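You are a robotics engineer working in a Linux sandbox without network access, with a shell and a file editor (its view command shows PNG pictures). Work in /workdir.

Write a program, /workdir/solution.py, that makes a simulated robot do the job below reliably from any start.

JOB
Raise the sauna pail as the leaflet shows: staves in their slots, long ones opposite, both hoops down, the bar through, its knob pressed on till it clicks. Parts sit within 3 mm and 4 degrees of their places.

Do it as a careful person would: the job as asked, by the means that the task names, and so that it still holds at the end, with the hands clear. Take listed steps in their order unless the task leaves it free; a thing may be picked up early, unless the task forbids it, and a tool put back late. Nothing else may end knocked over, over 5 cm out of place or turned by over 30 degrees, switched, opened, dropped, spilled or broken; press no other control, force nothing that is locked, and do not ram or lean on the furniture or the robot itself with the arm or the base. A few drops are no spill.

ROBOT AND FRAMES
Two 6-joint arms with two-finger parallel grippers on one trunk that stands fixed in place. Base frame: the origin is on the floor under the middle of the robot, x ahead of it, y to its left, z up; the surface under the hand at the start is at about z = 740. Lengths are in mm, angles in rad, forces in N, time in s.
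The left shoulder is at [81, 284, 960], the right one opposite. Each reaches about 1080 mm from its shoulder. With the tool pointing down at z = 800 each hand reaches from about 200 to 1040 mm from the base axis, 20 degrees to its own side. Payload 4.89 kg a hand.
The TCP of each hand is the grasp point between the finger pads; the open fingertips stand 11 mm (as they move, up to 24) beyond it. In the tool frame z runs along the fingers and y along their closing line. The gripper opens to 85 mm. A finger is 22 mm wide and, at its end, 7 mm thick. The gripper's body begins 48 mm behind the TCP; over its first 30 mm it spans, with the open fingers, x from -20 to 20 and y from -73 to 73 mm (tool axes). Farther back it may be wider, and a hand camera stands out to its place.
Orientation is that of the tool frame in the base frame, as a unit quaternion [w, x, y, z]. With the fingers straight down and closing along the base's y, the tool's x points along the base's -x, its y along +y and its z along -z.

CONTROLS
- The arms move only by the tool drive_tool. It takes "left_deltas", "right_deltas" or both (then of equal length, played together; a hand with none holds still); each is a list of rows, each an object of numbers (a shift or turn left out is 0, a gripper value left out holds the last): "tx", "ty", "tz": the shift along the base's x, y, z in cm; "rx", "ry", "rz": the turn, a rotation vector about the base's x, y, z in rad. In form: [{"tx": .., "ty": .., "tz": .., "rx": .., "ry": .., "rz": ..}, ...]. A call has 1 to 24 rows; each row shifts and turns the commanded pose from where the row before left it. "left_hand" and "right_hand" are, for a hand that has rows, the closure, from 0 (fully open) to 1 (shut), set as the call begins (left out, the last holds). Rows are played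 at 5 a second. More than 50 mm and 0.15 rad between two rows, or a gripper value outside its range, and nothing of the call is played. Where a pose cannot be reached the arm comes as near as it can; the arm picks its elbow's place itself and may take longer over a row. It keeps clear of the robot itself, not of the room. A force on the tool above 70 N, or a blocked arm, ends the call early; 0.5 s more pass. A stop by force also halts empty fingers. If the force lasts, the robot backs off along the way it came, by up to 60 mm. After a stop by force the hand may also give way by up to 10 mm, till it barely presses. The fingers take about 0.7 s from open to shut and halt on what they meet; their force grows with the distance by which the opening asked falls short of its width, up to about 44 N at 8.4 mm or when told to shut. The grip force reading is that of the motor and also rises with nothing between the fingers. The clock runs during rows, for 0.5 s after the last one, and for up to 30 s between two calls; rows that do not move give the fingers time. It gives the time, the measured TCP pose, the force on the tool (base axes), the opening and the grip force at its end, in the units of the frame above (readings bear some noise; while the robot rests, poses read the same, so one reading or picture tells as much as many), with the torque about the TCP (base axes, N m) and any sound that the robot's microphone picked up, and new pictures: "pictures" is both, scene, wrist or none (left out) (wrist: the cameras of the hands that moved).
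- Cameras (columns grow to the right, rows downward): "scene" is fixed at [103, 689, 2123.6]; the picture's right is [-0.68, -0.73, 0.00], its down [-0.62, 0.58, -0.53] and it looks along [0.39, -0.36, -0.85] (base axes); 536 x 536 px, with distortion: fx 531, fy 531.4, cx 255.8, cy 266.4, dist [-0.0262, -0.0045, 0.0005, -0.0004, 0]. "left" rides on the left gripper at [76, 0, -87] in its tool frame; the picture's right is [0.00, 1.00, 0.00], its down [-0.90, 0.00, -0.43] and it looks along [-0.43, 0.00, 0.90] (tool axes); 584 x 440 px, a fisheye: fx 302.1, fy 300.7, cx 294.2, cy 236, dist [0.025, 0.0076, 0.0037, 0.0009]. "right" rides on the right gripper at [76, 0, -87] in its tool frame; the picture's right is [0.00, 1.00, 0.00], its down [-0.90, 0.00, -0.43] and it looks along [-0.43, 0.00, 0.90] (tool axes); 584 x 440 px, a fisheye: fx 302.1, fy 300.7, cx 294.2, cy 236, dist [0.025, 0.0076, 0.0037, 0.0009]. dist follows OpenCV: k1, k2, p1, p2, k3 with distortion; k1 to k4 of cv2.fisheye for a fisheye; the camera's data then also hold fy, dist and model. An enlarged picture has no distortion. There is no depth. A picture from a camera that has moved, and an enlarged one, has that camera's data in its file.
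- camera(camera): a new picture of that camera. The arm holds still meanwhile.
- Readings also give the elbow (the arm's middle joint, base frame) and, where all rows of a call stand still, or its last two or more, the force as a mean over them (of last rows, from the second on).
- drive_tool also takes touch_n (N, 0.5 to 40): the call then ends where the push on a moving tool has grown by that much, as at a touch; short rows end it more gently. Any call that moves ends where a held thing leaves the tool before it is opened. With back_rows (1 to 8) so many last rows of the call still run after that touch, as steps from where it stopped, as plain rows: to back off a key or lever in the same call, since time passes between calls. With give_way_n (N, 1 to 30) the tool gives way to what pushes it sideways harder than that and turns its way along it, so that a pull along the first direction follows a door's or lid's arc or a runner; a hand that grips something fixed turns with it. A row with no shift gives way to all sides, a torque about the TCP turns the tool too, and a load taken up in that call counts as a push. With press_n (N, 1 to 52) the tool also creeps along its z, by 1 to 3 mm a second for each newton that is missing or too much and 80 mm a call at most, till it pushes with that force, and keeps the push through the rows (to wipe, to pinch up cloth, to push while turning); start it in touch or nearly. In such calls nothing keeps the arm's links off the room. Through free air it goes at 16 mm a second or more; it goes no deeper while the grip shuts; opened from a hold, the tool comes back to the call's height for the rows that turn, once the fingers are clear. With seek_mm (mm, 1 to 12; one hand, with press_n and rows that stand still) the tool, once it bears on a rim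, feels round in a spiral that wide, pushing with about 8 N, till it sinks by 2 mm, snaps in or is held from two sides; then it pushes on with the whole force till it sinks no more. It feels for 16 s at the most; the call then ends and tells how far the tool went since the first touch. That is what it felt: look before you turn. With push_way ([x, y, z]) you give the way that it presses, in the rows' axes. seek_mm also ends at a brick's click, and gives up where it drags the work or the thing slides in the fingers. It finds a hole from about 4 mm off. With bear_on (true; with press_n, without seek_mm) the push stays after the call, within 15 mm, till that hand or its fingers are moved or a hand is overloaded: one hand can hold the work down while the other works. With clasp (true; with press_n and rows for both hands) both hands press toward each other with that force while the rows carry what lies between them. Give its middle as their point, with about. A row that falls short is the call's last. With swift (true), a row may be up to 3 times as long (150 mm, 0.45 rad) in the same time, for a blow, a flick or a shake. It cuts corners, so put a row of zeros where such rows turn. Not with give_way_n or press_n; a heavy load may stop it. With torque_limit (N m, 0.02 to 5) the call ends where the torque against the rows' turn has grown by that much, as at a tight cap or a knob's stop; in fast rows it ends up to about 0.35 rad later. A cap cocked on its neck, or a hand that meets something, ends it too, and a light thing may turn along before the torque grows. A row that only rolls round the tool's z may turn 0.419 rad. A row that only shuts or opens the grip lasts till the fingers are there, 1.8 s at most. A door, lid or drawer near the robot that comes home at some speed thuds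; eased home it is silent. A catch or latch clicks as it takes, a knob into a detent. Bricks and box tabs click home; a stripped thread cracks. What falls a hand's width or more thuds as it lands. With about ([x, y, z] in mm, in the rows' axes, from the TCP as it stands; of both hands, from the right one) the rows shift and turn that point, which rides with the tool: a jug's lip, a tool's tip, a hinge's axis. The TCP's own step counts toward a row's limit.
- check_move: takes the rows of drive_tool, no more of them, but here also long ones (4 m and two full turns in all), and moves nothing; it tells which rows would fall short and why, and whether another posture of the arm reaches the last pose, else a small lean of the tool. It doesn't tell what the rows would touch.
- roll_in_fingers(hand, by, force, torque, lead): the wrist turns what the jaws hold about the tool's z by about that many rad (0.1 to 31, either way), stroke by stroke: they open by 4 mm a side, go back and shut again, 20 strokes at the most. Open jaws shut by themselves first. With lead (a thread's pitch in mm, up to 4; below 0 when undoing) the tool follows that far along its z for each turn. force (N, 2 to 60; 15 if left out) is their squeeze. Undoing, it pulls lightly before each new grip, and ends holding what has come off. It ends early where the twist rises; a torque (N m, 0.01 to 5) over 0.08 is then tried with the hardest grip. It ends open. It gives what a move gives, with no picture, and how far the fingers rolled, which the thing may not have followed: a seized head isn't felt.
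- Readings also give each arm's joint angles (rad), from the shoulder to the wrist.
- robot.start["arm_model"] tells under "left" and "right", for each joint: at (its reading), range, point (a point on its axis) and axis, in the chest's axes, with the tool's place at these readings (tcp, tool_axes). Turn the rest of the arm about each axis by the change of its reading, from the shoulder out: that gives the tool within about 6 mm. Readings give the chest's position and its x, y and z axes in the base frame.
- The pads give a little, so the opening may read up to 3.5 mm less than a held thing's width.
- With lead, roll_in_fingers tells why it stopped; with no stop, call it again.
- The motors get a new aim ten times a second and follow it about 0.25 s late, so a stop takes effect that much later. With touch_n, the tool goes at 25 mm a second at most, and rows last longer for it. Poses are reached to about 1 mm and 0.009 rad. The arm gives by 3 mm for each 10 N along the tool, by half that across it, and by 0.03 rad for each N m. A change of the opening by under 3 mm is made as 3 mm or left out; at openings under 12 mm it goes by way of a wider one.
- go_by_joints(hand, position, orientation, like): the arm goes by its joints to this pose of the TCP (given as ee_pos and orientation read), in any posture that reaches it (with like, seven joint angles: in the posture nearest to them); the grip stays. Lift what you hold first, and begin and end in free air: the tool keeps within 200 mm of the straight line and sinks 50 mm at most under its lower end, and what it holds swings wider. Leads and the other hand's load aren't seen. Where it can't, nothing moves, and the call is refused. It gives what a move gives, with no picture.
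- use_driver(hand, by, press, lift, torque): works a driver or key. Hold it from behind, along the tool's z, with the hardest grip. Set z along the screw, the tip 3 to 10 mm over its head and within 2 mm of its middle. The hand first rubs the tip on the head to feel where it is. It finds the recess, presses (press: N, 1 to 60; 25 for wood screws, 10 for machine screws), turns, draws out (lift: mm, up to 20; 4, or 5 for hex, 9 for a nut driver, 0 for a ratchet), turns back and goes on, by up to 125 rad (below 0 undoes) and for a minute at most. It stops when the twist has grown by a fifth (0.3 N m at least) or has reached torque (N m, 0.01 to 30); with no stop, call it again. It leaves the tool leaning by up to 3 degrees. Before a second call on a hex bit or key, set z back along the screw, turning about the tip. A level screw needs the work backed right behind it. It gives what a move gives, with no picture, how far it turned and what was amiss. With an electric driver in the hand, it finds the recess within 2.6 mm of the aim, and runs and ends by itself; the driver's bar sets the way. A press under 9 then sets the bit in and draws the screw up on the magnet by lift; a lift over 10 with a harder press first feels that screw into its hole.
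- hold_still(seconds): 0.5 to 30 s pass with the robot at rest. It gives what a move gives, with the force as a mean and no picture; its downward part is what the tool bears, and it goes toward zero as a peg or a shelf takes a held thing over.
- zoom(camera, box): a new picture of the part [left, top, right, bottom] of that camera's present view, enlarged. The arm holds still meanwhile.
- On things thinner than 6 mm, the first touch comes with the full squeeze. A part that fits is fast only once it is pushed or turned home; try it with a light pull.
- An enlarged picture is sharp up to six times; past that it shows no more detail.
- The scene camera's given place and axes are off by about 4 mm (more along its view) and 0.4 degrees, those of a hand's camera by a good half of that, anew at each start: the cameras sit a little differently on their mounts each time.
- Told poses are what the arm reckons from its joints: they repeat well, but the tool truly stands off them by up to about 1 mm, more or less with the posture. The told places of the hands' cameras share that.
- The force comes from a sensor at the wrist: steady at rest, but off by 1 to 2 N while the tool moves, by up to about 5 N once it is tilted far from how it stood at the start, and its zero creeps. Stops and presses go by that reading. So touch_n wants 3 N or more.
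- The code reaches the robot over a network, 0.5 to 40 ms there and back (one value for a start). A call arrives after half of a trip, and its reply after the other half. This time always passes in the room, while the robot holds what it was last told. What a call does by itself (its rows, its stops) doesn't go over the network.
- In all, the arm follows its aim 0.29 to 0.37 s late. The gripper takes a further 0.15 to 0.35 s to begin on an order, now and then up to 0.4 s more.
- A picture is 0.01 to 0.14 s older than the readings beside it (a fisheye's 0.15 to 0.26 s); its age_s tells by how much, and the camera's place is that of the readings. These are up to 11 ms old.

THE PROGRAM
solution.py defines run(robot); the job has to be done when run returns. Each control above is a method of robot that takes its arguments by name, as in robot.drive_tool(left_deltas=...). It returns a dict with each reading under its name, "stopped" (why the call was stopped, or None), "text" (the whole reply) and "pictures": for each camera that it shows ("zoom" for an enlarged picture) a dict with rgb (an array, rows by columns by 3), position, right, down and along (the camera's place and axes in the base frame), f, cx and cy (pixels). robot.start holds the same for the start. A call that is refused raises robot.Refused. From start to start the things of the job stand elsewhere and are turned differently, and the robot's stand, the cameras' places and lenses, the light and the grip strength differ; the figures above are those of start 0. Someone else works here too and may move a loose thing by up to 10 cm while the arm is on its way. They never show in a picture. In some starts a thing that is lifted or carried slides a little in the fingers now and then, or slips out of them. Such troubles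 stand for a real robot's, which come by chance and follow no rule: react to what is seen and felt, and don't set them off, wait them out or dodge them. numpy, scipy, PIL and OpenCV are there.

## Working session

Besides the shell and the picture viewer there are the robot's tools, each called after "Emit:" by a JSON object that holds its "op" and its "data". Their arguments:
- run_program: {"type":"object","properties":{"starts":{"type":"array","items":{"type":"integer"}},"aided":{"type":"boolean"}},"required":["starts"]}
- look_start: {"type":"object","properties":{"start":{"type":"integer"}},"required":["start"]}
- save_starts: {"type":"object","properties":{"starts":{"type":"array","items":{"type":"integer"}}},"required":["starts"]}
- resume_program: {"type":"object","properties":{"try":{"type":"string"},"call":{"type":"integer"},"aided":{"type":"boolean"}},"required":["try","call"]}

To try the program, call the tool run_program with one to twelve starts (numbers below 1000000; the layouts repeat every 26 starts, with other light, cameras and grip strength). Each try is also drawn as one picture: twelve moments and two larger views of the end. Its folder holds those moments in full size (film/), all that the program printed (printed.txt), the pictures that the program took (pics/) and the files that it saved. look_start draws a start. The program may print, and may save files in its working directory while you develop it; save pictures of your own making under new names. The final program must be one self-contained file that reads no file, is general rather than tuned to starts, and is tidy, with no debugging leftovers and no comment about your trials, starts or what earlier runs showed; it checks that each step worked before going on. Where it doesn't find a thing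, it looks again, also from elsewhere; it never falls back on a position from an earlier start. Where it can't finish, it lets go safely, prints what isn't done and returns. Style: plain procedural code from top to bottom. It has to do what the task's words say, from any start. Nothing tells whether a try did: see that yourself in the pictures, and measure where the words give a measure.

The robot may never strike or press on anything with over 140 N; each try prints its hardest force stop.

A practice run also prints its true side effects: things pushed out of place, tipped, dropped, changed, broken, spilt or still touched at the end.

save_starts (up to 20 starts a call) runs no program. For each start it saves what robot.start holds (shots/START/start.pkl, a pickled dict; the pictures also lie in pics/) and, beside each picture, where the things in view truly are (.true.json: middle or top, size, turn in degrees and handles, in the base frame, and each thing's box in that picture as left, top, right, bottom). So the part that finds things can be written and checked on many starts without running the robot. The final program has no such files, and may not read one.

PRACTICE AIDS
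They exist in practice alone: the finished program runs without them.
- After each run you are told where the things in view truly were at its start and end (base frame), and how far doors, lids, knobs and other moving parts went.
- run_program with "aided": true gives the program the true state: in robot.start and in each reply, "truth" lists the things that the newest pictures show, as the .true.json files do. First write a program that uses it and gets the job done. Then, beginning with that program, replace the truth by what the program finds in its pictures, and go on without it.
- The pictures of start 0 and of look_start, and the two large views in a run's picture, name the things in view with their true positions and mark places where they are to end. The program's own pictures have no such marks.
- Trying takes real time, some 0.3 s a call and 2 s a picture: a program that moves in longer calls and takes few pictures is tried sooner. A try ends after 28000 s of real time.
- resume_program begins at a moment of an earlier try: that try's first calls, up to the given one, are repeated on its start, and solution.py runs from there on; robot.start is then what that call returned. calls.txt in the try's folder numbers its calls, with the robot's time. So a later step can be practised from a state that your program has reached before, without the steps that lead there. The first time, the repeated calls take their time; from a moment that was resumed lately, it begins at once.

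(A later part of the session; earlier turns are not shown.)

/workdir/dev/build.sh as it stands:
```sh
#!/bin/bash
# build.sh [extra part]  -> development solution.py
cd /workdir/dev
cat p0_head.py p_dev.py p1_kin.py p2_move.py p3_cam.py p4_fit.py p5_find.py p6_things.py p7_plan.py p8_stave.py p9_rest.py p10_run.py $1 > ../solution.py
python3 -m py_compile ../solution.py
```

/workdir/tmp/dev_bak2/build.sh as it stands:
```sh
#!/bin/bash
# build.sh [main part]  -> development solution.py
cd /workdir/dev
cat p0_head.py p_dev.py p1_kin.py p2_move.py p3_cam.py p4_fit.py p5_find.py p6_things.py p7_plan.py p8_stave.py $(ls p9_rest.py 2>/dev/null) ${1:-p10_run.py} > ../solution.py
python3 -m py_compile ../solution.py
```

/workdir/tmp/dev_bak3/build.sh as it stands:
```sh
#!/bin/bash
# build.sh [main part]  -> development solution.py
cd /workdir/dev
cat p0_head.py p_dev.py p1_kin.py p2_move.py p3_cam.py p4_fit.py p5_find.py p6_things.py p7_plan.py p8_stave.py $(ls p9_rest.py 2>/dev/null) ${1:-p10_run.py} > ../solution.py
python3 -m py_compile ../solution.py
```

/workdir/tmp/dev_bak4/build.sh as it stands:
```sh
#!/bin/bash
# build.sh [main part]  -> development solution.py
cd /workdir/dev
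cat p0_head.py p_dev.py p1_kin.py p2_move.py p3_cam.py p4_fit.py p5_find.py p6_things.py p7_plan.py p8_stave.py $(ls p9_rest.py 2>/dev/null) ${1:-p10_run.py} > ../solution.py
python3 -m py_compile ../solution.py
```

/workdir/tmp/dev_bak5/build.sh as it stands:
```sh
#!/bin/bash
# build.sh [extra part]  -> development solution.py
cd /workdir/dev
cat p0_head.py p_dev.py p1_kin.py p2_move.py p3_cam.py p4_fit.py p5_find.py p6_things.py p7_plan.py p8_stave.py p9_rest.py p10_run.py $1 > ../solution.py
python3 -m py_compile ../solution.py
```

```bash
cd /workdir/dev; cat p7_plan.py
```

```text
# ---------------------------------------------------------------- what stands in the way
BENCH = box(np.eye(4), (0, -1500, TABLE - 100), (2000, 1500, TABLE))


def stave_boxes(stave):
    T, top = stave["pose"], TOP[stave["kind"]]
    return [box(T, (-7, -17, 0), (6.5, 17, STEP)), box(T, (-7, -16.5, STEP), (4, 16.5, top)), box(T, (-4, -10, -TENON), (4, 10, 0))]


def thing_boxes(name, T):
    if name in HOOP_SIZES:
        inner, outer, height = HOOP_SIZES[name]
        return [box(T @ turned(k * np.pi / 10 * EZ), (inner - 1, -15, 0), (outer, 15, height)) for k in range(20)]
    if name == "bar":
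        return [box(T, (-6, -6, 0), (6, 6, BAR_LENGTH)), box(T, (-12, -12, -HEAD_LENGTH), (12, 12, 0))]
    return [box(T, (-13, -13, 0), (13, 13, KNOB_LENGTH))]


def standing_stave(slot, kind, base=None):
    return {"kind": kind, "pose": (world["base"] if base is None else base) @ slot_frame(slot)}


def scene_boxes(*left_out):
    """Boxes round everything on the bench but the staves, or the things by name, that are left out."""
    staves = [stave for stave in world["staves"] if not any(stave is other for other in left_out)]
    staves += [standing_stave(slot, kind) for slot, kind in world["placed"].items()]
    things = [part for name, T in world["things"].items() if name not in left_out for part in thing_boxes(name, T)]
    return world["fixed"] + world["easel"] + world["bumps"] + things + [part for stave in staves for part in stave_boxes(stave)]


def obstacles():
    """What a travelling arm keeps clear of: a layer over the bench and whatever stands out of it."""
    layer = box(np.eye(4), (0, -1500, TABLE), (2000, 1500, TABLE + world["layer"]))
    tall = [(T, half) for T, half in scene_boxes() if box_top(T, half) > TABLE + world["layer"]]
    return [layer] + tall


def lies_on(upper, lower):
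    """Whether one stave keeps another from being lifted."""
    points = apply(lower["pose"], np.stack(grid([0], [-15, 0, 15], np.arange(-8, TOP[lower["kind"]], 6)), -1))
    T = upper["pose"]
    return upper is not lower and blocked(STAVES[upper["kind"]], apply(invert(T), points + 6 * EZ), 0 * points + T[2, :3], -1.5).any()


# ---------------------------------------------------------------- choosing grasps
def tool_on(points, along, closing, width, depth):
    """Tool poses whose fingertips, shut to this width, reach depth beyond the points."""
    return pose_of(points + unit(along) * np.reshape(depth - fingertip(width), (-1, 1)), axes_from(along, closing))


def approach(T):
    """Poses on the way down to a grasp, from the highest on."""
    return [shift(z=55) @ T @ shift(z=-35), shift(z=25) @ T @ shift(z=-35), T @ shift(z=-35), T @ shift(z=-15), T]


def best_grasp(T, cost, opening, width, hands, boxes, own=(), least=1.0):
    """The cheapest of the tool poses T that a hand reaches with its fingers clear: cost, hand, index.

    The fingers are open to opening on their way, and shut to width; own are boxes round the thing itself.
    """
    tips = np.concatenate([hand_balls(opening)[:60][hand_balls(opening)[:60, 2] > fingertip(opening) - 9]])
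    shut = hand_balls(width)[:60]
    shut = shut[shut[:, 2] > fingertip(width) - 4]
    costs = np.array([cost + 0.25 * np.nan_to_num(np.where(reaches(hand, T, approach(T)[0]), joint_cost(
        inverse(hand, T), inverse(hand, rest_pose(hand))), np.inf), nan=np.inf, posinf=np.inf) + hands[hand] for hand in hands])
    k = np.flatnonzero(np.isfinite(costs.min(0)))
    k = k[box_gaps(carried_balls(T[k], shut), [BENCH] + boxes, 1.0).min(1) > 0.7]
    gap = box_gaps(carried_balls(T[k], tips), boxes, 5.0).min(1)
    k, gap = k[gap > least], gap[gap > least]
    costs = costs[:, k] + 0.12 * (5 - gap) ** 2
    order = np.argsort(costs, axis=None)[:1500]
    for first in range(0, len(order), 30):
        rows, columns = np.unravel_index(order[first:first + 30], costs.shape)
        clear = np.isfinite(costs[rows, columns])
        for step in reversed(approach(T[k[columns]])):
            clear[clear] = hand_gap(step[clear], opening, [BENCH] + boxes + list(own)) > least
        for row, column in zip(rows[clear], columns[clear]):
            hand = list(hands)[row]
            balls = np.concatenate([link_balls(forward(hand, inverse(hand, T[k[column]]))[1])[0],
                                    carried_balls(T[k[column]], hand_balls(opening)[-8:])])
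            if box_gaps(balls, [BENCH] + boxes).min() > 6:
                return costs[row, column], hand, k[column]
    return np.inf, None, None


def plan_pick(stave, hands, boxes):
    """The best way to pick a stave up: its cost, hand, tool pose, opening and the width to be felt."""
    S, top, best = stave["pose"], TOP[stave["kind"]], {"cost": np.inf}
    upright = abs(S[2, 2]) > 0.8
    for axis, width in ((1, 35.0), (0, 12.0)):
        if abs(S[2, axis]) > 0.75:
            continue
        if upright:
            places, depths = [top - 12 if S[2, 2] > 0 else 8], [12]
        else:
            places, depths = np.arange(8, top - 6, 10), [9, 6.1, 5, 3.5, 1.5, -1, -3.5] if axis else [12, 6, 0, -6]
        place, pitch, roll, side, depth = grid(
            places, np.radians([0, -12, 12, -25, 25, -38, 38, -50, 50]),
            np.radians([0, -6, 6, -12, 12] + ([-25, 25] if abs(S[2, axis]) > 0.2 else [])), [1, -1], depths)
        closing = S[:3, axis]
        down = unit(closing * closing[2] - EZ)
        lean = rotation(roll[:, None] * np.cross(closing, down))
        along = lean @ rotation(pitch[:, None] * closing) @ down
        T = tool_on(apply(S, place[:, None] * EZ), along, lean @ closing * side[:, None], width, depth)
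        bite = depth + (7 if axis else 17) + 8 * np.abs(np.sin(pitch)) - 17 * np.abs(np.sin(roll)) * axis
        cost = ((pitch / 0.6) ** 2 + (roll / 0.17) ** 2 + 1 - along[:, 2] ** 2
                + np.where(bite < 5, np.inf, np.clip(13.5 - bite, 0, None) ** 2 / 16))
        cost += axis if upright else ((place - 0.42 * top) / 30) ** 2 + 2 * (place > top - 48)
        for spare in (20, 11):
            if best["cost"] > cost.min() + 1.5 + (spare < 15):
                total, hand, k = best_grasp(T, cost + (spare < 15), width + spare, width, hands, boxes, stave_boxes(stave))
                if total < best["cost"]:
                    best = {"cost": total, "hand": hand, "tool": T[k], "opening": width + spare, "width": width}
                    best["info"] = (place[k], np.degrees([pitch[k], roll[k]]).round(), depth[k])  #DEV
    return best


def drag_ways(stave, boxes):
    """Shifts along the bench that take a lying stave into more room, the most promising first."""
    S, top = stave["pose"], TOP[stave["kind"]]
    angle, far = grid(np.arange(24) * np.pi / 12, [30, 45, 65, 90])
    ways = far[:, None] * heading(angle)
    body = np.vstack([np.stack(grid([0], [-11, 0, 11], np.linspace(6, top - 6, 14), [6]), -1), [0, 0, -8, 6]])
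    body = carried_balls(S, body)
    gaps = box_gaps(carried_balls(pose_of(np.linspace(0, 1, 9)[:, None, None] * ways), body), boxes, 1.0).min(2)
    middle, across = apply(S, 0.42 * top * EZ), unit(np.cross(EZ, S[:3, 2]))
    fingers = [np.append(middle + side * across + along * S[:3, 2] + 5 * EZ, 8) for side in (-26, 26) for along in (-10, 10)]
    room = box_gaps(carried_balls(pose_of(ways), np.array(fingers)), boxes, 3.0).min(1)
    inside = np.array([from_edge(end) > 70 for end in middle + ways])
    nearer = length((middle + ways - world["base"][:3, 3])[:, :2]) < min(190, length((middle - world["base"][:3, 3])[:2]))
    cost = far / 30 - room + 4 * nearer + 3 * np.clip(np.minimum(gaps[0], 0) - gaps.min(0), 0, None) + jitter(len(far))
    return [(cost[k], ways[k]) for k in np.argsort(cost) if inside[k]]


def plan_drag(stave, boxes):
    """The best way to draw a stave along with the shut fingertips: its cost, hand, tool pose and shift."""
    S, top = stave["pose"], TOP[stave["kind"]]
    place, tilt, lean, roll = grid(top * np.array([0.45, 0.3, 0.6, 0.15, 0.8]), [0, 0.3, 0.6], *2 * [np.arange(8) * np.pi / 4])
    along = rotation(tilt[:, None] * heading(lean)) @ -EZ
    spots = apply(S, place[:, None] * EZ) + (7 * abs(S[2, 0]) + 17 * abs(S[2, 1]) + 10 * np.sin(tilt))[:, None] * EZ
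    T = tool_on(spots, along, heading(roll), 0, 0)
    cost = np.where((tilt > 0) | (lean == 0), ((place - 0.45 * top) / 25) ** 2 + (tilt / 0.3) ** 2, np.inf)
    for way_cost, way in drag_ways(stave, boxes)[:4] if abs(S[2, 2]) < 0.8 else []:
        clear = np.all([hand_gap(pose_of(t * way) @ T, 0, boxes, 2.0) > 1 for t in (0.5, 1)], 0)
        total, hand, k = best_grasp(T, np.where(clear, cost, np.inf), 0, 0, {hand: 0 for hand in HANDS}, boxes)
        if hand:
            return {"cost": total + way_cost, "hand": hand, "tool": T[k], "way": way}
    return {"cost": np.inf}


def top_grasps(kind):
    """Tool poses, in the stave's frame, that take it by the faces at its top, with their costs."""
    tilt, aside, side = grid(np.radians([0, -8, 8, -16, 16, -26, 26, -38, 38]), [0, -5, 5], [1, -1])
    points = np.stack([0 * aside - 1.5, aside, 0 * aside + TOP[kind] - 16], -1)
    along = rotation(tilt[:, None] * EX) @ -EZ
    return tool_on(points, along, side[:, None] * EX, 11, 13 - 8 * np.abs(tilt)), (tilt / 0.3) ** 2 + np.abs(aside) / 8


def passing_grasps():
    """Tool poses, in the stave's frame, that leave its top to the other hand, with their costs and widths."""
    tilt, side = grid(np.radians([0, -25, 25, -50, 50]), [1, -1])
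    foot = tool_on(10 * EZ, rotation(tilt[:, None] * EX) @ EZ, side[:, None] * EX, 14, 11)
    place, way, lean, hand_side = grid([44, 30], [1, -1], np.radians([0, -20, 20]), [1, -1])
    middle = tool_on(place[:, None] * EZ, way[:, None] * (rotation(lean[:, None] * EY) @ EX), hand_side[:, None] * EY, 35, 11)
    costs = np.concatenate([tilt ** 2, 0.3 + lean ** 2 + (44 - place) / 40])
    return np.concatenate([foot, middle]), costs, np.array([14.0] * len(foot) + [35.0] * len(middle))


def way_in(hand, slot):
    """A stave's poses on its way into the slot: high up, low outside the ring, over the slot and home."""
    home = world["bases"][hand] @ slot_frame(slot)
    return [home @ shift(40, 0, TOP["short"] + TENON + 8), home @ shift(15, 0, TENON + 6), home @ shift(z=TENON + 5), home]


def can_stand(hand, slot, grasps, gap=2.0):
    """Which of the tool poses, given in the stave's frame, let the hand stand a stave in the slot."""
    high, low, over, home = (T @ grasps for T in way_in(hand, slot))
    boxes, good = scene_boxes(), reaches(hand, home, over, low, high)
    for T, width in ((home, 22), (shift(z=20) @ home, 22), (shift(z=50) @ home, 22), (low, 11), (shift(z=30) @ low, 11)):
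        good[good] = hand_gap(T[good], width, boxes) > gap
    good[good] = links_gap(hand, home[good], boxes) > 10
    return good


def hands_apart(grip, width, grasps, openings):
    """Which grasps, in the stave's frame, leave room beside a hand that holds the stave with this grip."""
    holder = carried_balls(invert(grip), np.concatenate([hand_balls(width), hand_balls(width + 20)]))
    return np.array([min(ball_gap(carried_balls(T @ shift(z=-back), hand_balls(opening)), holder) for back in (0, 20)) > 3
                     for T, opening in zip(grasps, openings)], bool)


def next_grasps(giver, slot):
    """Grasps for the other hand, best first: one for the slot if there is any, else one to pass the stave back from.

    With no slot they are grasps by the sides, from which the stave can be laid down.
    """
    held, taker = arms[giver]["held"], OTHER[giver]
    grasps, costs = top_grasps(held["kind"])
    widths = np.full(len(grasps), 11.0)
    good = np.zeros(len(grasps), bool) if slot is None else can_stand(taker, slot, grasps)
    good[good] = hands_apart(held["grip"], held["width"], grasps[good], widths[good] + 20)
    if good.any():
        costs = costs + 0.25 * joint_cost(inverse(taker, way_in(taker, slot)[3] @ grasps), inverse(taker, rest_pose(taker)))
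    else:
        grasps, costs, widths = passing_grasps()
        good = hands_apart(held["grip"], held["width"], grasps, widths + 20) & ((widths > 30) | (slot is not None))
    return [(grasps[k], widths[k]) for k in np.argsort(costs) if good[k]]


def jitter(count):
    """Costs that make a choice come out differently after each trouble."""
    return min(world["troubles"], 3) * np.random.default_rng(world["troubles"]).random(count)


def meeting_pose(giver, grasp, width):
    """The giver's tool pose for handing its load over, where the taker's pose in the load's frame is grasp."""
    taker, base = OTHER[giver], world["base"][:3, 3]
    to_taker = arms[giver]["held"]["grip"] @ grasp
    R = ATTITUDES[(ATTITUDES[:, 2, 2] < 0.15) & (ATTITUDES[:, 2] @ to_taker[:3, 2] < 0.15)]
    places = base + np.stack(grid([-70, 10], [-230, 230], [150, 210]), -1)
    T = pose_of(places[:, None], R).reshape(-1, 4, 4)
    poses = {giver: [T, T @ shift(z=-70)], taker: [T @ to_taker @ shift(z=-60), T @ to_taker]}
    good = reaches(giver, *poses[giver]) & reaches(taker, *poses[taker])
    q = {hand: [inverse(hand, pose[good]) for pose in poses[hand]] for hand in HANDS}
    T = T[good]
    cost = (T[:, 2, 3] - base[2]) / 100 - (T[:, 0, 3] - base[0]) / 120
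    for hand in HANDS:
        cost += 0.4 * joint_cost(q[hand][0], posture(hand)) + 0.6 * joint_cost(q[hand][0], inverse(hand, rest_pose(hand)))
    boxes = obstacles()
    for k in np.argsort(cost + jitter(len(cost)))[:60]:
        links = {hand: link_balls(forward(hand, q[hand][hand == taker][k])[1]) for hand in HANDS}
        if (all(room_gap(hand, np.array([a[k] for a in q[hand]]), boxes).min() > 20 for hand in HANDS)
                and all(ball_gap(links[hand], arm_balls(OTHER[hand], q[OTHER[hand]][hand != taker][k]))[0] > 45 for hand in HANDS)):
            return T[k]
    return None


def watching_pose(hand, target, facing, other_poses):
    """A tool pose from which the camera sees target at close range, about along facing or against it."""
    other_q, ways = inverse(OTHER[hand], np.array(other_poses)), heading(np.arange(18) * np.pi / 9)
    own_side = unit((arms[hand]["root"] - target) * [1, 1, 0] + 300 * SIDE[hand] * EY)
    for way in ways[np.argsort(jitter(len(ways)) / 2 - np.abs(ways @ facing) - ways @ own_side)[:8]]:
        T = look_pose(hand, target, target + 230 * way + 120 * EZ, other_q=other_q)
        if T is not None:
            return T
    return None


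def parking_poses(hand):
    """Tool poses that lay a held stave, bar or knob down in a free place away from the base, the best first."""
    held, base = arms[hand]["held"], world["base"][:3, 3]
    kind, grip, middle = held["kind"], held["grip"], middle_of(held["kind"])
    up, height, levels = -unit(grip[2, :3] * [1, 1, 0]), KNOB_RADIUS, [0]
    if kind in STAVES:
        axis = int(np.abs(grip[1, :2]).argmin())
        up, height, levels = np.sign(up[axis]) * np.eye(3)[axis], (7, 17)[axis], [0, RACK_HEIGHT]
    x, y, turn, level = grid(np.arange(-160, 260, 20), SIDE[hand] * np.arange(-300, 620, 20),
                             np.arange(12) * np.pi / 6, levels)
    R = rotation(turn[:, None] * EZ) @ axes_from(up, EZ).T
    S = pose_of(np.stack([base[0] + x, base[1] + y, TABLE + level + height], -1) - R @ middle, R)
    T = S @ invert(grip)
    good = (np.hypot(x, y) > 215) & reaches(hand, T, shift(30, 0, 0) @ T, shift(z=70) @ T)
    S, T, level, centres = S[good], T[good], level[good], apply(S[good], middle)
    cost = length((T - arms[hand]["pose"])[:, :3, 3]) / 300 + 0.3 * joint_cost(inverse(hand, T), posture(hand))
    if kind in STAVES:
        others = np.array([stave_centre(stave) for stave in world["staves"]] + [base])
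        cost += np.clip(130 - length(centres[:, None] - others).min(1), 0, None) / 60
    else:
        cost += S[:, 1, 2] + length(centres - base - [-60, 280 * SIDE[FITTERS[kind][0]], 0]) / 100
    hoops = [box(P, (-90, -90, 0), (90, 90, 30)) for name, P in world["things"].items() if name in HOOP_SIZES]
    boxes = scene_boxes() + hoops
    above_racks = [(P, half) for P, half in boxes if box_top(P, half) > TABLE + RACK_HEIGHT + 0.9]
    half = PARTS[kind]["corners"][:, 2].max() - middle[2]
    feet = np.stack(grid([0], [0], middle[2] + (half - 10) * np.array([-1, 0, 1]), [0]), -1)
    room = np.stack(grid([0], [0], middle[2] + (half - 14) * np.linspace(-1, 1, 9), [25]), -1)
    room[2:7, 3] = 38
    for k in np.array_split(np.argsort(cost), len(cost) // 1500 + 1):
        under = carried_balls(S[k], feet)
        under[..., 2] = TABLE + RACK_HEIGHT - 2
        k = k[(level[k] == 0) | (box_gaps(under, world["racks"]).max(1) < -1)]
        gaps = [box_gaps(carried_balls(S[k], room), some, 1.0).min(1) for some in (boxes, above_racks)]
        k = [i for i in k[np.where(level[k] == 0, *gaps) > 0] if min(map(from_edge, apply(S[i], feet[:, :3]))) > 60]
        for i in k[:40]:
            if (hand_gap(shift(z=np.array([2, 30])) @ T[i], held["width"] + 16, boxes).min() > 1
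                    and links_gap(hand, T[i], boxes)[0] > 15):
                yield T[i]
```

```bash
cd /workdir; cp -r dev tmp/dev_bak6; dev/build.sh; wc solution.py; tail -5 solution.py; df -h . | tail -1; du -sh runs
```

```text
  2859  19301 147584 solution.py
        missing = ["%d staves" % (SLOTS - len(world["placed"]))] * (len(world["placed"]) < SLOTS)
        missing += [NAMES[name] for name in STEPS if name not in world["fitted"]]
        print("Stopped, as %s. Not done: %s." % (trouble, ", ".join(missing)))
    withdraw(robot)
    trace("END", world["calls"])  #DEV
/dev/vda        252G   12G   70G  15% /
11G	runs
```

Emit:
{"op": "run_program", "data": {"starts": [50,51,52,53,54,55,56,57,58,59,60,61]}}

```text
start 50: the program ran to its end; ended at 1060 s after 798 calls; force stops 0; side effects: none; picture: runs/024_start50/film.png
truly, at the start (base frame, mm): long stave middle [791.0, -214.0, 757.0], turned 0.0 degrees; short stave middle [664.0, -463.0, 747.0], turned 86.0 degrees; short stave middle [924.0, -119.0, 747.0], turned -23.0 degrees; short stave middle [803.0, -578.0, 747.0], turned -64.0 degrees; short stave middle [588.0, -566.0, 747.0], turned -96.0 degrees; short stave middle [993.0, -496.0, 747.0], turned -29.0 degrees; short stave middle [697.0, -573.0, 747.0], turned 26.0 degrees; short stave middle [553.0, -260.0, 747.0], turned -47.0 degrees; long stave middle [976.0, 353.0, 747.0], turned 96.0 degrees; short stave middle [685.0, 86.0, 747.0], turned -160.0 degrees; short stave middle [912.0, -57.0, 747.0], turned -22.0 degrees; short stave middle [894.0, -5.0, 747.0], turned 70.0 degrees; short stave middle [717.0, 115.0, 747.0], turned 17.0 degrees; short stave middle [968.0, 231.0, 747.0], turned 54.0 degrees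; short stave middle [596.0, 134.0, 747.0], turned -19.0 degrees; short stave middle [931.0, 94.0, 747.0], turned 14.0 degrees
truly, at the end (base frame, mm): long stave middle [760.0, -184.0, 845.0], turned -91.0 degrees; short stave middle [664.0, -463.0, 747.0], turned 86.0 degrees; short stave middle [660.0, -311.0, 747.0], turned 53.0 degrees; short stave middle [803.0, -578.0, 747.0], turned -64.0 degrees; short stave middle [588.0, -566.0, 747.0], turned -96.0 degrees; short stave middle [993.0, -496.0, 747.0], turned -29.0 degrees; short stave middle [697.0, -573.0, 747.0], turned 26.0 degrees; short stave middle [553.0, -260.0, 747.0], turned -47.0 degrees; long stave middle [760.0, -16.0, 845.0], turned 90.0 degrees; short stave middle [685.0, 86.0, 747.0], turned -160.0 degrees; short stave middle [912.0, -57.0, 747.0], turned -22.0 degrees; short stave middle [894.0, -5.0, 747.0], turned 70.0 degrees; short stave middle [717.0, 115.0, 747.0], turned 17.0 degrees; short stave middle [968.0, 231.0, 747.0], turned 54.0 degrees; short stave middle [596.0, 134.0, 747.0], turned -19.0 degrees; short stave middle [931.0, 94.0, 747.0], turned 14.0 degrees
Stopped, as a stave couldn't be stood in its slot. Not done: 14 staves, wide hoop, narrow hoop, bar, knob, whole pail.

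start 51: the program ran to its end; ended at 1692 s after 1076 calls; force stops 0; side effects: none; picture: runs/024_start51/film.png
truly, at the start (base frame, mm): long stave middle [695.0, -646.0, 747.0], turned 119.0 degrees; short stave middle [903.0, -397.0, 801.0], turned 40.0 degrees; short stave middle [910.0, -79.0, 759.0], turned -93.0 degrees; short stave middle [905.0, -635.0, 747.0], turned -113.0 degrees; short stave middle [855.0, -270.0, 747.0], turned -104.0 degrees; short stave middle [693.0, -566.0, 747.0], turned -95.0 degrees; short stave middle [1027.0, -500.0, 747.0], turned 63.0 degrees; short stave middle [850.0, -241.0, 758.0], turned 76.0 degrees; long stave middle [702.0, 293.0, 747.0], turned -131.0 degrees; short stave middle [757.0, 339.0, 753.0], turned 29.0 degrees; short stave middle [954.0, 191.0, 747.0], turned 36.0 degrees; short stave middle [909.0, -24.0, 747.0], turned 8.0 degrees; short stave middle [961.0, 125.0, 747.0], turned 72.0 degrees; short stave middle [935.0, 321.0, 747.0], turned 62.0 degrees; short stave middle [682.0, 414.0, 747.0], turned 24.0 degrees; short stave middle [904.0, -183.0, 747.0], turned 12.0 degrees
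truly, at the end (base frame, mm): long stave middle [761.0, -67.0, 846.0], turned 90.0 degrees; short stave middle [701.0, -91.0, 810.0], turned 135.0 degrees; short stave middle [793.0, -73.0, 810.0], turned 68.0 degrees; short stave middle [729.0, -228.0, 810.0], turned -112.0 degrees; short stave middle [683.0, -118.0, 810.0], turned 157.0 degrees; short stave middle [728.0, -73.0, 810.0], turned 112.0 degrees; short stave middle [683.0, -182.0, 810.0], turned -157.0 degrees; short stave middle [838.0, -118.0, 810.0], turned 23.0 degrees; long stave middle [761.0, -234.0, 846.0], turned -89.0 degrees; short stave middle [820.0, -210.0, 810.0], turned -46.0 degrees; short stave middle [845.0, -150.0, 810.0], turned 1.0 degrees; short stave middle [677.0, -150.0, 810.0], turned 180.0 degrees; short stave middle [701.0, -210.0, 810.0], turned -134.0 degrees; short stave middle [838.0, -182.0, 810.0], turned -23.0 degrees; short stave middle [793.0, -228.0, 810.0], turned -68.0 degrees; short stave middle [820.0, -91.0, 810.0], turned 45.0 degrees
The pail is raised.

start 52: the program ran to its end; ended at 1152 s after 904 calls; force stops 0; side effects: none; picture: runs/024_start52/film.png
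truly, at the start (base frame, mm): long stave middle [666.0, -106.0, 767.0], turned 95.0 degrees; short stave middle [739.0, -305.0, 747.0], turned 9.0 degrees; short stave middle [793.0, -315.0, 769.0], turned -155.0 degrees; short stave middle [921.0, 165.0, 747.0], turned 151.0 degrees; short stave middle [661.0, -398.0, 747.0], turned -125.0 degrees; short stave middle [831.0, 104.0, 771.0], turned -12.0 degrees; short stave middle [636.0, -27.0, 747.0], turned -96.0 degrees; short stave middle [929.0, -325.0, 747.0], turned 110.0 degrees; long stave middle [897.0, 234.0, 747.0], turned 19.0 degrees; short stave middle [944.0, 627.0, 747.0], turned -36.0 degrees; short stave middle [995.0, 343.0, 747.0], turned 173.0 degrees; short stave middle [954.0, 480.0, 747.0], turned -56.0 degrees; short stave middle [703.0, 475.0, 747.0], turned 15.0 degrees; short stave middle [903.0, 615.0, 747.0], turned -134.0 degrees; short stave middle [666.0, 539.0, 747.0], turned -108.0 degrees; short stave middle [895.0, 33.0, 747.0], turned -43.0 degrees
truly, at the end (base frame, mm): long stave middle [760.0, 16.0, 845.0], turned -90.0 degrees; short stave middle [739.0, -305.0, 747.0], turned 9.0 degrees; short stave middle [793.0, -315.0, 769.0], turned -155.0 degrees; short stave middle [780.0, 576.0, 747.0], turned -30.0 degrees; short stave middle [661.0, -398.0, 747.0], turned -125.0 degrees; short stave middle [820.0, 340.0, 769.0], turned 60.0 degrees; short stave middle [819.0, 159.0, 810.0], turned 44.0 degrees; short stave middle [929.0, -325.0, 747.0], turned 110.0 degrees; long stave middle [760.0, 184.0, 845.0], turned 90.0 degrees; short stave middle [944.0, 627.0, 747.0], turned -36.0 degrees; short stave middle [995.0, 343.0, 747.0], turned 173.0 degrees; short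 stave middle [954.0, 480.0, 747.0], turned -56.0 degrees; short stave middle [703.0, 475.0, 747.0], turned 15.0 degrees; short stave middle [903.0, 615.0, 747.0], turned -134.0 degrees; short stave middle [666.0, 539.0, 747.0], turned -108.0 degrees; short stave middle [792.0, 177.0, 810.0], turned 67.0 degrees
Stopped, as a stave couldn't be stood in its slot. Not done: 12 staves, wide hoop, narrow hoop, bar, knob, whole pail.

start 53: the program ran to its end; ended at 2126 s after 1422 calls; force stops 0; side effects: none; picture: runs/024_start53/film.png
truly, at the start (base frame, mm): long stave middle [760.0, -291.0, 764.0], turned 90.0 degrees; short stave middle [823.0, -396.0, 769.0], turned -9.0 degrees; short stave middle [786.0, -640.0, 747.0], turned -117.0 degrees; short stave middle [868.0, -186.0, 747.0], turned 26.0 degrees; short stave middle [729.0, -266.0, 764.0], turned -73.0 degrees; short stave middle [528.0, -271.0, 747.0], turned 96.0 degrees; short stave middle [901.0, -503.0, 747.0], turned 13.0 degrees; short stave middle [873.0, -341.0, 747.0], turned 10.0 degrees; long stave middle [811.0, 415.0, 747.0], turned -36.0 degrees; short stave middle [911.0, 150.0, 747.0], turned -47.0 degrees; short stave middle [722.0, -18.0, 752.0], turned 91.0 degrees; short stave middle [878.0, -5.0, 747.0], turned 168.0 degrees; short stave middle [1022.0, 188.0, 747.0], turned -21.0 degrees; short stave middle [557.0, 359.0, 747.0], turned -139.0 degrees; short stave middle [671.0, 25.0, 747.0], turned 0.0 degrees; short stave middle [732.0, 332.0, 747.0], turned 134.0 degrees
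truly, at the end (base frame, mm): long stave middle [711.0, -66.0, 845.0], turned 90.0 degrees; short stave middle [679.0, -73.0, 810.0], turned 112.0 degrees; short stave middle [633.0, -118.0, 810.0], turned 157.0 degrees; short stave middle [743.0, -73.0, 810.0], turned 68.0 degrees; short stave middle [795.0, -150.0, 810.0], turned 0.0 degrees; short stave middle [770.0, -91.0, 810.0], turned 45.0 degrees; short stave middle [651.0, -209.0, 810.0], turned -135.0 degrees; short stave middle [633.0, -182.0, 810.0], turned -158.0 degrees; long stave middle [711.0, -234.0, 845.0], turned -90.0 degrees; short stave middle [788.0, -182.0, 810.0], turned -23.0 degrees; short stave middle [652.0, -91.0, 810.0], turned 135.0 degrees; short stave middle [789.0, -118.0, 810.0], turned 22.0 degrees; short stave middle [627.0, -150.0, 810.0], turned 179.0 degrees; short stave middle [742.0, -228.0, 810.0], turned -67.0 degrees; short stave middle [770.0, -209.0, 810.0], turned -45.0 degrees; short stave middle [679.0, -228.0, 810.0], turned -112.0 degrees
The pail is raised.

start 54: the program ran to its end; ended at 1127 s after 750 calls; force stops 0; side effects: none; picture: runs/024_start54/film.png
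truly, at the start (base frame, mm): long stave middle [610.0, -458.0, 751.0], turned 161.0 degrees; short stave middle [664.0, -464.0, 747.0], turned -77.0 degrees; short stave middle [816.0, -430.0, 769.0], turned 92.0 degrees; short stave middle [524.0, -426.0, 748.0], turned 155.0 degrees; short stave middle [882.0, -491.0, 747.0], turned -72.0 degrees; short stave middle [912.0, -329.0, 747.0], turned -84.0 degrees; short stave middle [547.0, -531.0, 747.0], turned -104.0 degrees; short stave middle [894.0, -140.0, 747.0], turned 163.0 degrees; long stave middle [900.0, 247.0, 747.0], turned 34.0 degrees; short stave middle [759.0, 466.0, 747.0], turned -10.0 degrees; short stave middle [903.0, 47.0, 747.0], turned -81.0 degrees; short stave middle [812.0, 92.0, 747.0], turned -89.0 degrees; short stave middle [649.0, 416.0, 747.0], turned 83.0 degrees; short stave middle [755.0, 273.0, 808.0], turned 180.0 degrees; short stave middle [960.0, 386.0, 747.0], turned -67.0 degrees; short stave middle [830.0, 18.0, 758.0], turned -154.0 degrees
truly, at the end (base frame, mm): long stave middle [631.0, 272.0, 762.0], turned -127.0 degrees; short stave middle [664.0, -464.0, 747.0], turned -53.0 degrees; short stave middle [816.0, -430.0, 769.0], turned 92.0 degrees; short stave middle [524.0, -426.0, 747.0], turned 98.0 degrees; short stave middle [882.0, -491.0, 747.0], turned -72.0 degrees; short stave middle [912.0, -329.0, 747.0], turned -84.0 degrees; short stave middle [547.0, -531.0, 747.0], turned -104.0 degrees; short stave middle [894.0, -140.0, 747.0], turned 163.0 degrees; long stave middle [711.0, 33.0, 845.0], turned 90.0 degrees; short stave middle [762.0, 468.0, 747.0], turned -13.0 degrees; short stave middle [905.0, 46.0, 747.0], turned -82.0 degrees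; short stave middle [812.0, 92.0, 747.0], turned -89.0 degrees; short stave middle [649.0, 416.0, 747.0], turned 83.0 degrees; short stave middle [755.0, 273.0, 808.0], turned 180.0 degrees; short stave middle [960.0, 386.0, 747.0], turned -67.0 degrees; short stave middle [890.0, 490.0, 747.0], turned 150.0 degrees
Stopped, as a stave couldn't be stood in its slot. Not done: 15 staves, wide hoop, narrow hoop, bar, knob, whole pail.

start 55: the program ran to its end; ended at 1771 s after 1153 calls; force stops 1, the hardest at 70 N; side effects: none; picture: runs/024_start55/film.png
truly, at the start (base frame, mm): long stave middle [604.0, -371.0, 747.0], turned 105.0 degrees; short stave middle [880.0, -161.0, 747.0], turned -166.0 degrees; short stave middle [570.0, -336.0, 747.0], turned 131.0 degrees; short stave middle [653.0, -134.0, 762.0], turned -136.0 degrees; short stave middle [829.0, -30.0, 756.0], turned 142.0 degrees; short stave middle [849.0, 39.0, 747.0], turned 11.0 degrees; short stave middle [912.0, -376.0, 747.0], turned 106.0 degrees; short stave middle [710.0, -350.0, 747.0], turned -169.0 degrees; long stave middle [616.0, 184.0, 747.0], turned 54.0 degrees; short stave middle [935.0, 496.0, 747.0], turned -125.0 degrees; short stave middle [864.0, 115.0, 747.0], turned 47.0 degrees; short stave middle [719.0, 553.0, 747.0], turned 135.0 degrees; short stave middle [969.0, 292.0, 747.0], turned -97.0 degrees; short stave middle [604.0, 425.0, 747.0], turned 70.0 degrees; short stave middle [956.0, 390.0, 747.0], turned -108.0 degrees; short stave middle [890.0, 348.0, 755.0], turned 111.0 degrees
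truly, at the end (base frame, mm): long stave middle [710.0, 133.0, 845.0], turned 90.0 degrees; short stave middle [626.0, 49.0, 810.0], turned 180.0 degrees; short stave middle [678.0, 127.0, 810.0], turned 112.0 degrees; short stave middle [743.0, 127.0, 810.0], turned 68.0 degrees; short stave middle [788.0, 82.0, 810.0], turned 23.0 degrees; short stave middle [770.0, 109.0, 810.0], turned 46.0 degrees; short stave middle [794.0, 50.0, 810.0], turned 1.0 degrees; short stave middle [633.0, 17.0, 810.0], turned -157.0 degrees; long stave middle [711.0, -34.0, 845.0], turned -90.0 degrees; short stave middle [633.0, 81.0, 810.0], turned 157.0 degrees; short stave middle [743.0, -28.0, 810.0], turned -68.0 degrees; short stave middle [651.0, 109.0, 810.0], turned 135.0 degrees; short stave middle [678.0, -28.0, 810.0], turned -112.0 degrees; short stave middle [651.0, -10.0, 810.0], turned -135.0 degrees; short stave middle [788.0, 18.0, 810.0], turned -23.0 degrees; short stave middle [770.0, -10.0, 810.0], turned -46.0 degrees
The pail is raised.

start 56: the program ran to its end; ended at 1990 s after 1317 calls; force stops 0; side effects: none; picture: runs/024_start56/film.png
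truly, at the start (base frame, mm): long stave middle [865.0, -209.0, 747.0], turned -139.0 degrees; short stave middle [643.0, -386.0, 747.0], turned 177.0 degrees; short stave middle [843.0, -452.0, 747.0], turned -111.0 degrees; short stave middle [813.0, -85.0, 761.0], turned -101.0 degrees; short stave middle [902.0, -404.0, 747.0], turned -156.0 degrees; short stave middle [928.0, -217.0, 747.0], turned -137.0 degrees; short stave middle [671.0, -257.0, 757.0], turned -32.0 degrees; short stave middle [776.0, -85.0, 747.0], turned -87.0 degrees; long stave middle [623.0, 204.0, 755.0], turned -125.0 degrees; short stave middle [853.0, 126.0, 747.0], turned 5.0 degrees; short stave middle [785.0, -58.0, 761.0], turned 98.0 degrees; short stave middle [933.0, 349.0, 747.0], turned -29.0 degrees; short stave middle [580.0, 204.0, 748.0], turned -116.0 degrees; short stave middle [816.0, 306.0, 769.0], turned 68.0 degrees; short stave middle [815.0, 231.0, 769.0], turned 0.0 degrees; short stave middle [478.0, 109.0, 747.0], turned 33.0 degrees
truly, at the end (base frame, mm): long stave middle [712.0, -34.0, 845.0], turned -89.0 degrees; short stave middle [788.0, 19.0, 810.0], turned -22.0 degrees; short stave middle [794.0, 52.0, 810.0], turned 1.0 degrees; short stave middle [787.0, 84.0, 810.0], turned 25.0 degrees; short stave middle [649.0, 108.0, 810.0], turned 135.0 degrees; short stave middle [633.0, 17.0, 810.0], turned -156.0 degrees; short stave middle [770.0, -8.0, 810.0], turned -44.0 degrees; short stave middle [626.0, 48.0, 810.0], turned -179.0 degrees; long stave middle [709.0, 134.0, 845.0], turned 91.0 degrees; short stave middle [768.0, 111.0, 810.0], turned 46.0 degrees; short stave middle [676.0, 127.0, 810.0], turned 113.0 degrees; short stave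 middle [632.0, 81.0, 810.0], turned 158.0 degrees; short stave middle [741.0, 128.0, 810.0], turned 69.0 degrees; short stave middle [652.0, -10.0, 810.0], turned -134.0 degrees; short stave middle [679.0, -28.0, 810.0], turned -111.0 degrees; short stave middle [744.0, -27.0, 810.0], turned -67.0 degrees
The pail is raised.

start 57: the program ran to its end; ended at 1678 s after 1058 calls; force stops 0; side effects: none; picture: runs/024_start57/film.png
truly, at the start (base frame, mm): long stave middle [645.0, -419.0, 747.0], turned -112.0 degrees; short stave middle [990.0, -375.0, 747.0], turned -67.0 degrees; short stave middle [847.0, -247.0, 765.0], turned 0.0 degrees; short stave middle [855.0, -500.0, 747.0], turned 40.0 degrees; short stave middle [912.0, -340.0, 747.0], turned 137.0 degrees; short stave middle [503.0, -451.0, 747.0], turned -7.0 degrees; short stave middle [706.0, -402.0, 747.0], turned -157.0 degrees; short stave middle [795.0, -124.0, 747.0], turned -102.0 degrees; long stave middle [777.0, 370.0, 768.0], turned 40.0 degrees; short stave middle [976.0, 303.0, 747.0], turned 11.0 degrees; short stave middle [715.0, 530.0, 747.0], turned 166.0 degrees; short stave middle [897.0, 265.0, 747.0], turned 130.0 degrees; short stave middle [822.0, 207.0, 769.0], turned -11.0 degrees; short stave middle [847.0, 319.0, 765.0], turned 0.0 degrees; short stave middle [850.0, 15.0, 755.0], turned -143.0 degrees; short stave middle [863.0, 45.0, 747.0], turned -130.0 degrees
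truly, at the end (base frame, mm): long stave middle [711.0, 84.0, 845.0], turned 90.0 degrees; short stave middle [651.0, -59.0, 810.0], turned -135.0 degrees; short stave middle [678.0, 78.0, 810.0], turned 112.0 degrees; short stave middle [632.0, -32.0, 810.0], turned -157.0 degrees; short stave middle [633.0, 33.0, 810.0], turned 157.0 degrees; short stave middle [794.0, 0.0, 810.0], turned -1.0 degrees; short stave middle [626.0, 0.0, 810.0], turned 180.0 degrees; short stave middle [743.0, 77.0, 810.0], turned 68.0 degrees; long stave middle [710.0, -84.0, 845.0], turned -90.0 degrees; short stave middle [678.0, -77.0, 810.0], turned -112.0 degrees; short stave middle [788.0, 32.0, 810.0], turned 22.0 degrees; short stave middle [651.0, 59.0, 810.0], turned 135.0 degrees; short stave middle [742.0, -77.0, 810.0], turned -68.0 degrees; short stave middle [769.0, -59.0, 810.0], turned -45.0 degrees; short stave middle [788.0, -32.0, 810.0], turned -23.0 degrees; short stave middle [770.0, 59.0, 810.0], turned 45.0 degrees
The pail is raised.

start 58: the program ran to its end; ended at 1866 s after 1203 calls; force stops 0; side effects: none; picture: runs/024_start58/film.png
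truly, at the start (base frame, mm): long stave middle [847.0, -272.0, 761.0], turned -143.0 degrees; short stave middle [926.0, -385.0, 761.0], turned 113.0 degrees; short stave middle [771.0, -254.0, 769.0], turned 171.0 degrees; short stave middle [711.0, -658.0, 747.0], turned -142.0 degrees; short stave middle [892.0, -406.0, 747.0], turned 134.0 degrees; short stave middle [554.0, -589.0, 747.0], turned 136.0 degrees; short stave middle [585.0, -218.0, 747.0], turned -169.0 degrees; short stave middle [954.0, -500.0, 747.0], turned -5.0 degrees; long stave middle [916.0, 158.0, 747.0], turned 14.0 degrees; short stave middle [867.0, 82.0, 756.0], turned -8.0 degrees; short stave middle [670.0, 15.0, 747.0], turned -56.0 degrees; short stave middle [846.0, -266.0, 747.0], turned 37.0 degrees; short stave middle [572.0, 281.0, 747.0], turned 125.0 degrees; short stave middle [694.0, 269.0, 747.0], turned -27.0 degrees; short stave middle [839.0, -38.0, 747.0], turned -87.0 degrees; short stave middle [878.0, 199.0, 747.0], turned 169.0 degrees
truly, at the end (base frame, mm): long stave middle [710.0, -234.0, 845.0], turned -90.0 degrees; short stave middle [651.0, -209.0, 810.0], turned -135.0 degrees; short stave middle [794.0, -151.0, 810.0], turned 0.0 degrees; short stave middle [678.0, -73.0, 810.0], turned 112.0 degrees; short stave middle [626.0, -150.0, 810.0], turned 180.0 degrees; short stave middle [678.0, -228.0, 810.0], turned -113.0 degrees; short stave middle [742.0, -228.0, 810.0], turned -67.0 degrees; short stave middle [633.0, -118.0, 810.0], turned 157.0 degrees; long stave middle [711.0, -67.0, 846.0], turned 90.0 degrees; short stave middle [633.0, -182.0, 810.0], turned -158.0 degrees; short stave middle [788.0, -118.0, 810.0], turned 22.0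 degrees; short stave middle [770.0, -91.0, 810.0], turned 46.0 degrees; short stave middle [769.0, -210.0, 810.0], turned -45.0 degrees; short stave middle [787.0, -183.0, 810.0], turned -23.0 degrees; short stave middle [743.0, -73.0, 810.0], turned 68.0 degrees; short stave middle [651.0, -91.0, 810.0], turned 135.0 degrees
The pail is raised.

start 59: the program ran to its end; ended at 1103 s after 672 calls; force stops 0; side effects: none; picture: runs/024_start59/film.png
truly, at the start (base frame, mm): long stave middle [867.0, -62.0, 776.0], turned 114.0 degrees; short stave middle [566.0, -323.0, 747.0], turned 172.0 degrees; short stave middle [854.0, -81.0, 765.0], turned -66.0 degrees; short stave middle [770.0, -76.0, 747.0], turned 22.0 degrees; short stave middle [690.0, -319.0, 747.0], turned 37.0 degrees; short stave middle [879.0, -64.0, 747.0], turned -7.0 degrees; short stave middle [756.0, -474.0, 747.0], turned 170.0 degrees; short stave middle [649.0, -495.0, 747.0], turned 103.0 degrees; long stave middle [798.0, 272.0, 769.0], turned 66.0 degrees; short stave middle [786.0, 548.0, 747.0], turned 22.0 degrees; short stave middle [652.0, 462.0, 747.0], turned -17.0 degrees; short stave middle [864.0, 83.0, 747.0], turned 48.0 degrees; short stave middle [770.0, 179.0, 750.0], turned 170.0 degrees; short stave middle [819.0, 427.0, 769.0], turned 89.0 degrees; short stave middle [884.0, 203.0, 747.0], turned -168.0 degrees; short stave middle [832.0, 174.0, 757.0], turned 158.0 degrees
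truly, at the end (base frame, mm): long stave middle [727.0, -258.0, 768.0], turned 180.0 degrees; short stave middle [566.0, -323.0, 747.0], turned 172.0 degrees; short stave middle [855.0, -82.0, 764.0], turned -148.0 degrees; short stave middle [770.0, -76.0, 747.0], turned 22.0 degrees; short stave middle [690.0, -319.0, 747.0], turned 37.0 degrees; short stave middle [879.0, -64.0, 747.0], turned -7.0 degrees; short stave middle [755.0, -476.0, 747.0], turned 175.0 degrees; short stave middle [649.0, -495.0, 747.0], turned 103.0 degrees; long stave middle [798.0, 272.0, 769.0], turned 66.0 degrees; short stave middle [786.0, 548.0, 747.0], turned 22.0 degrees; short stave middle [652.0, 462.0, 747.0], turned -17.0 degrees; short stave middle [864.0, 83.0, 747.0], turned 48.0 degrees; short stave middle [930.0, 511.0, 747.0], turned -150.0 degrees; short stave middle [819.0, 427.0, 769.0], turned 89.0 degrees; short stave middle [885.0, 203.0, 747.0], turned -167.0 degrees; short stave middle [930.0, 371.0, 747.0], turned -91.0 degrees
Stopped, as a stave couldn't be stood in its slot. Not done: 16 staves, wide hoop, narrow hoop, bar, knob, whole pail.

start 60: the program ran to its end; ended at 1522 s after 958 calls; force stops 0; side effects: none; picture: runs/024_start60/film.png
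truly, at the start (base frame, mm): long stave middle [654.0, -523.0, 747.0], turned 33.0 degrees; short stave middle [928.0, -99.0, 747.0], turned 164.0 degrees; short stave middle [733.0, -450.0, 747.0], turned 26.0 degrees; short stave middle [783.0, -566.0, 747.0], turned 18.0 degrees; short stave middle [923.0, -248.0, 747.0], turned 17.0 degrees; short stave middle [971.0, -524.0, 747.0], turned -87.0 degrees; short stave middle [897.0, 22.0, 747.0], turned -179.0 degrees; short stave middle [870.0, -23.0, 768.0], turned 17.0 degrees; long stave middle [866.0, 310.0, 769.0], turned 3.0 degrees; short stave middle [969.0, 282.0, 747.0], turned -158.0 degrees; short stave middle [967.0, 369.0, 747.0], turned 10.0 degrees; short stave middle [940.0, 120.0, 747.0], turned 175.0 degrees; short stave middle [685.0, 386.0, 747.0], turned -32.0 degrees; short stave middle [721.0, 222.0, 769.0], turned -159.0 degrees; short stave middle [966.0, 200.0, 747.0], turned 44.0 degrees; short stave middle [846.0, 129.0, 769.0], turned 3.0 degrees
truly, at the end (base frame, mm): long stave middle [760.0, 33.0, 845.0], turned 90.0 degrees; short stave middle [792.0, 27.0, 810.0], turned 68.0 degrees; short stave middle [838.0, -18.0, 810.0], turned 23.0 degrees; short stave middle [683.0, -18.0, 810.0], turned 157.0 degrees; short stave middle [819.0, 9.0, 810.0], turned 46.0 degrees; short stave middle [728.0, -128.0, 810.0], turned -112.0 degrees; short stave middle [792.0, -128.0, 810.0], turned -67.0 degrees; short stave middle [844.0, -50.0, 810.0], turned 0.0 degrees; long stave middle [760.0, -134.0, 845.0], turned -90.0 degrees; short stave middle [701.0, 9.0, 810.0], turned 135.0 degrees; short stave middle [728.0, 27.0, 810.0], turned 112.0 degrees; short stave middle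 [676.0, -50.0, 810.0], turned 180.0 degrees; short stave middle [819.0, -110.0, 810.0], turned -45.0 degrees; short stave middle [838.0, -82.0, 810.0], turned -23.0 degrees; short stave middle [701.0, -110.0, 810.0], turned -135.0 degrees; short stave middle [683.0, -83.0, 810.0], turned -158.0 degrees
The pail is raised.

start 61: the program ran to its end; ended at 1434 s after 944 calls; force stops 0; side effects: none; picture: runs/024_start61/film.png
truly, at the start (base frame, mm): long stave middle [691.0, -365.0, 754.0], turned -96.0 degrees; short stave middle [725.0, -513.0, 747.0], turned -96.0 degrees; short stave middle [771.0, -126.0, 754.0], turned 91.0 degrees; short stave middle [927.0, -89.0, 747.0], turned -45.0 degrees; short stave middle [944.0, -157.0, 747.0], turned -100.0 degrees; short stave middle [697.0, -420.0, 747.0], turned -124.0 degrees; short stave middle [891.0, -489.0, 747.0], turned 165.0 degrees; short stave middle [1010.0, -316.0, 747.0], turned 56.0 degrees; long stave middle [680.0, 249.0, 762.0], turned 27.0 degrees; short stave middle [849.0, 132.0, 747.0], turned -86.0 degrees; short stave middle [894.0, 52.0, 747.0], turned -158.0 degrees; short stave middle [671.0, 413.0, 747.0], turned 66.0 degrees; short stave middle [1006.0, 280.0, 747.0], turned 115.0 degrees; short stave middle [870.0, 143.0, 761.0], turned 94.0 degrees; short stave middle [947.0, 482.0, 747.0], turned 9.0 degrees; short stave middle [955.0, 368.0, 747.0], turned -58.0 degrees
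truly, at the end (base frame, mm): long stave middle [761.0, -85.0, 845.0], turned -90.0 degrees; short stave middle [729.0, -78.0, 810.0], turned -113.0 degrees; short stave middle [792.0, 77.0, 810.0], turned 68.0 degrees; short stave middle [838.0, 31.0, 810.0], turned 23.0 degrees; short stave middle [820.0, 59.0, 810.0], turned 45.0 degrees; short stave middle [683.0, 31.0, 810.0], turned 158.0 degrees; short stave middle [844.0, 0.0, 810.0], turned 1.0 degrees; short stave middle [701.0, -60.0, 810.0], turned -135.0 degrees; long stave middle [760.0, 83.0, 845.0], turned 90.0 degrees; short stave middle [676.0, -1.0, 810.0], turned -179.0 degrees; short stave middle [792.0, -78.0, 810.0], turned -68.0 degrees; short stave middle [838.0, -33.0, 810.0], turned -23.0 degrees; short stave middle [683.0, -33.0, 810.0], turned -157.0 degrees; short stave middle [820.0, -60.0, 810.0], turned -45.0 degrees; short stave middle [701.0, 59.0, 810.0], turned 135.0 degrees; short stave middle [728.0, 77.0, 811.0], turned 112.0 degrees
Stopped, as a part can't be taken where it is. Not done: knob, whole pail.
```

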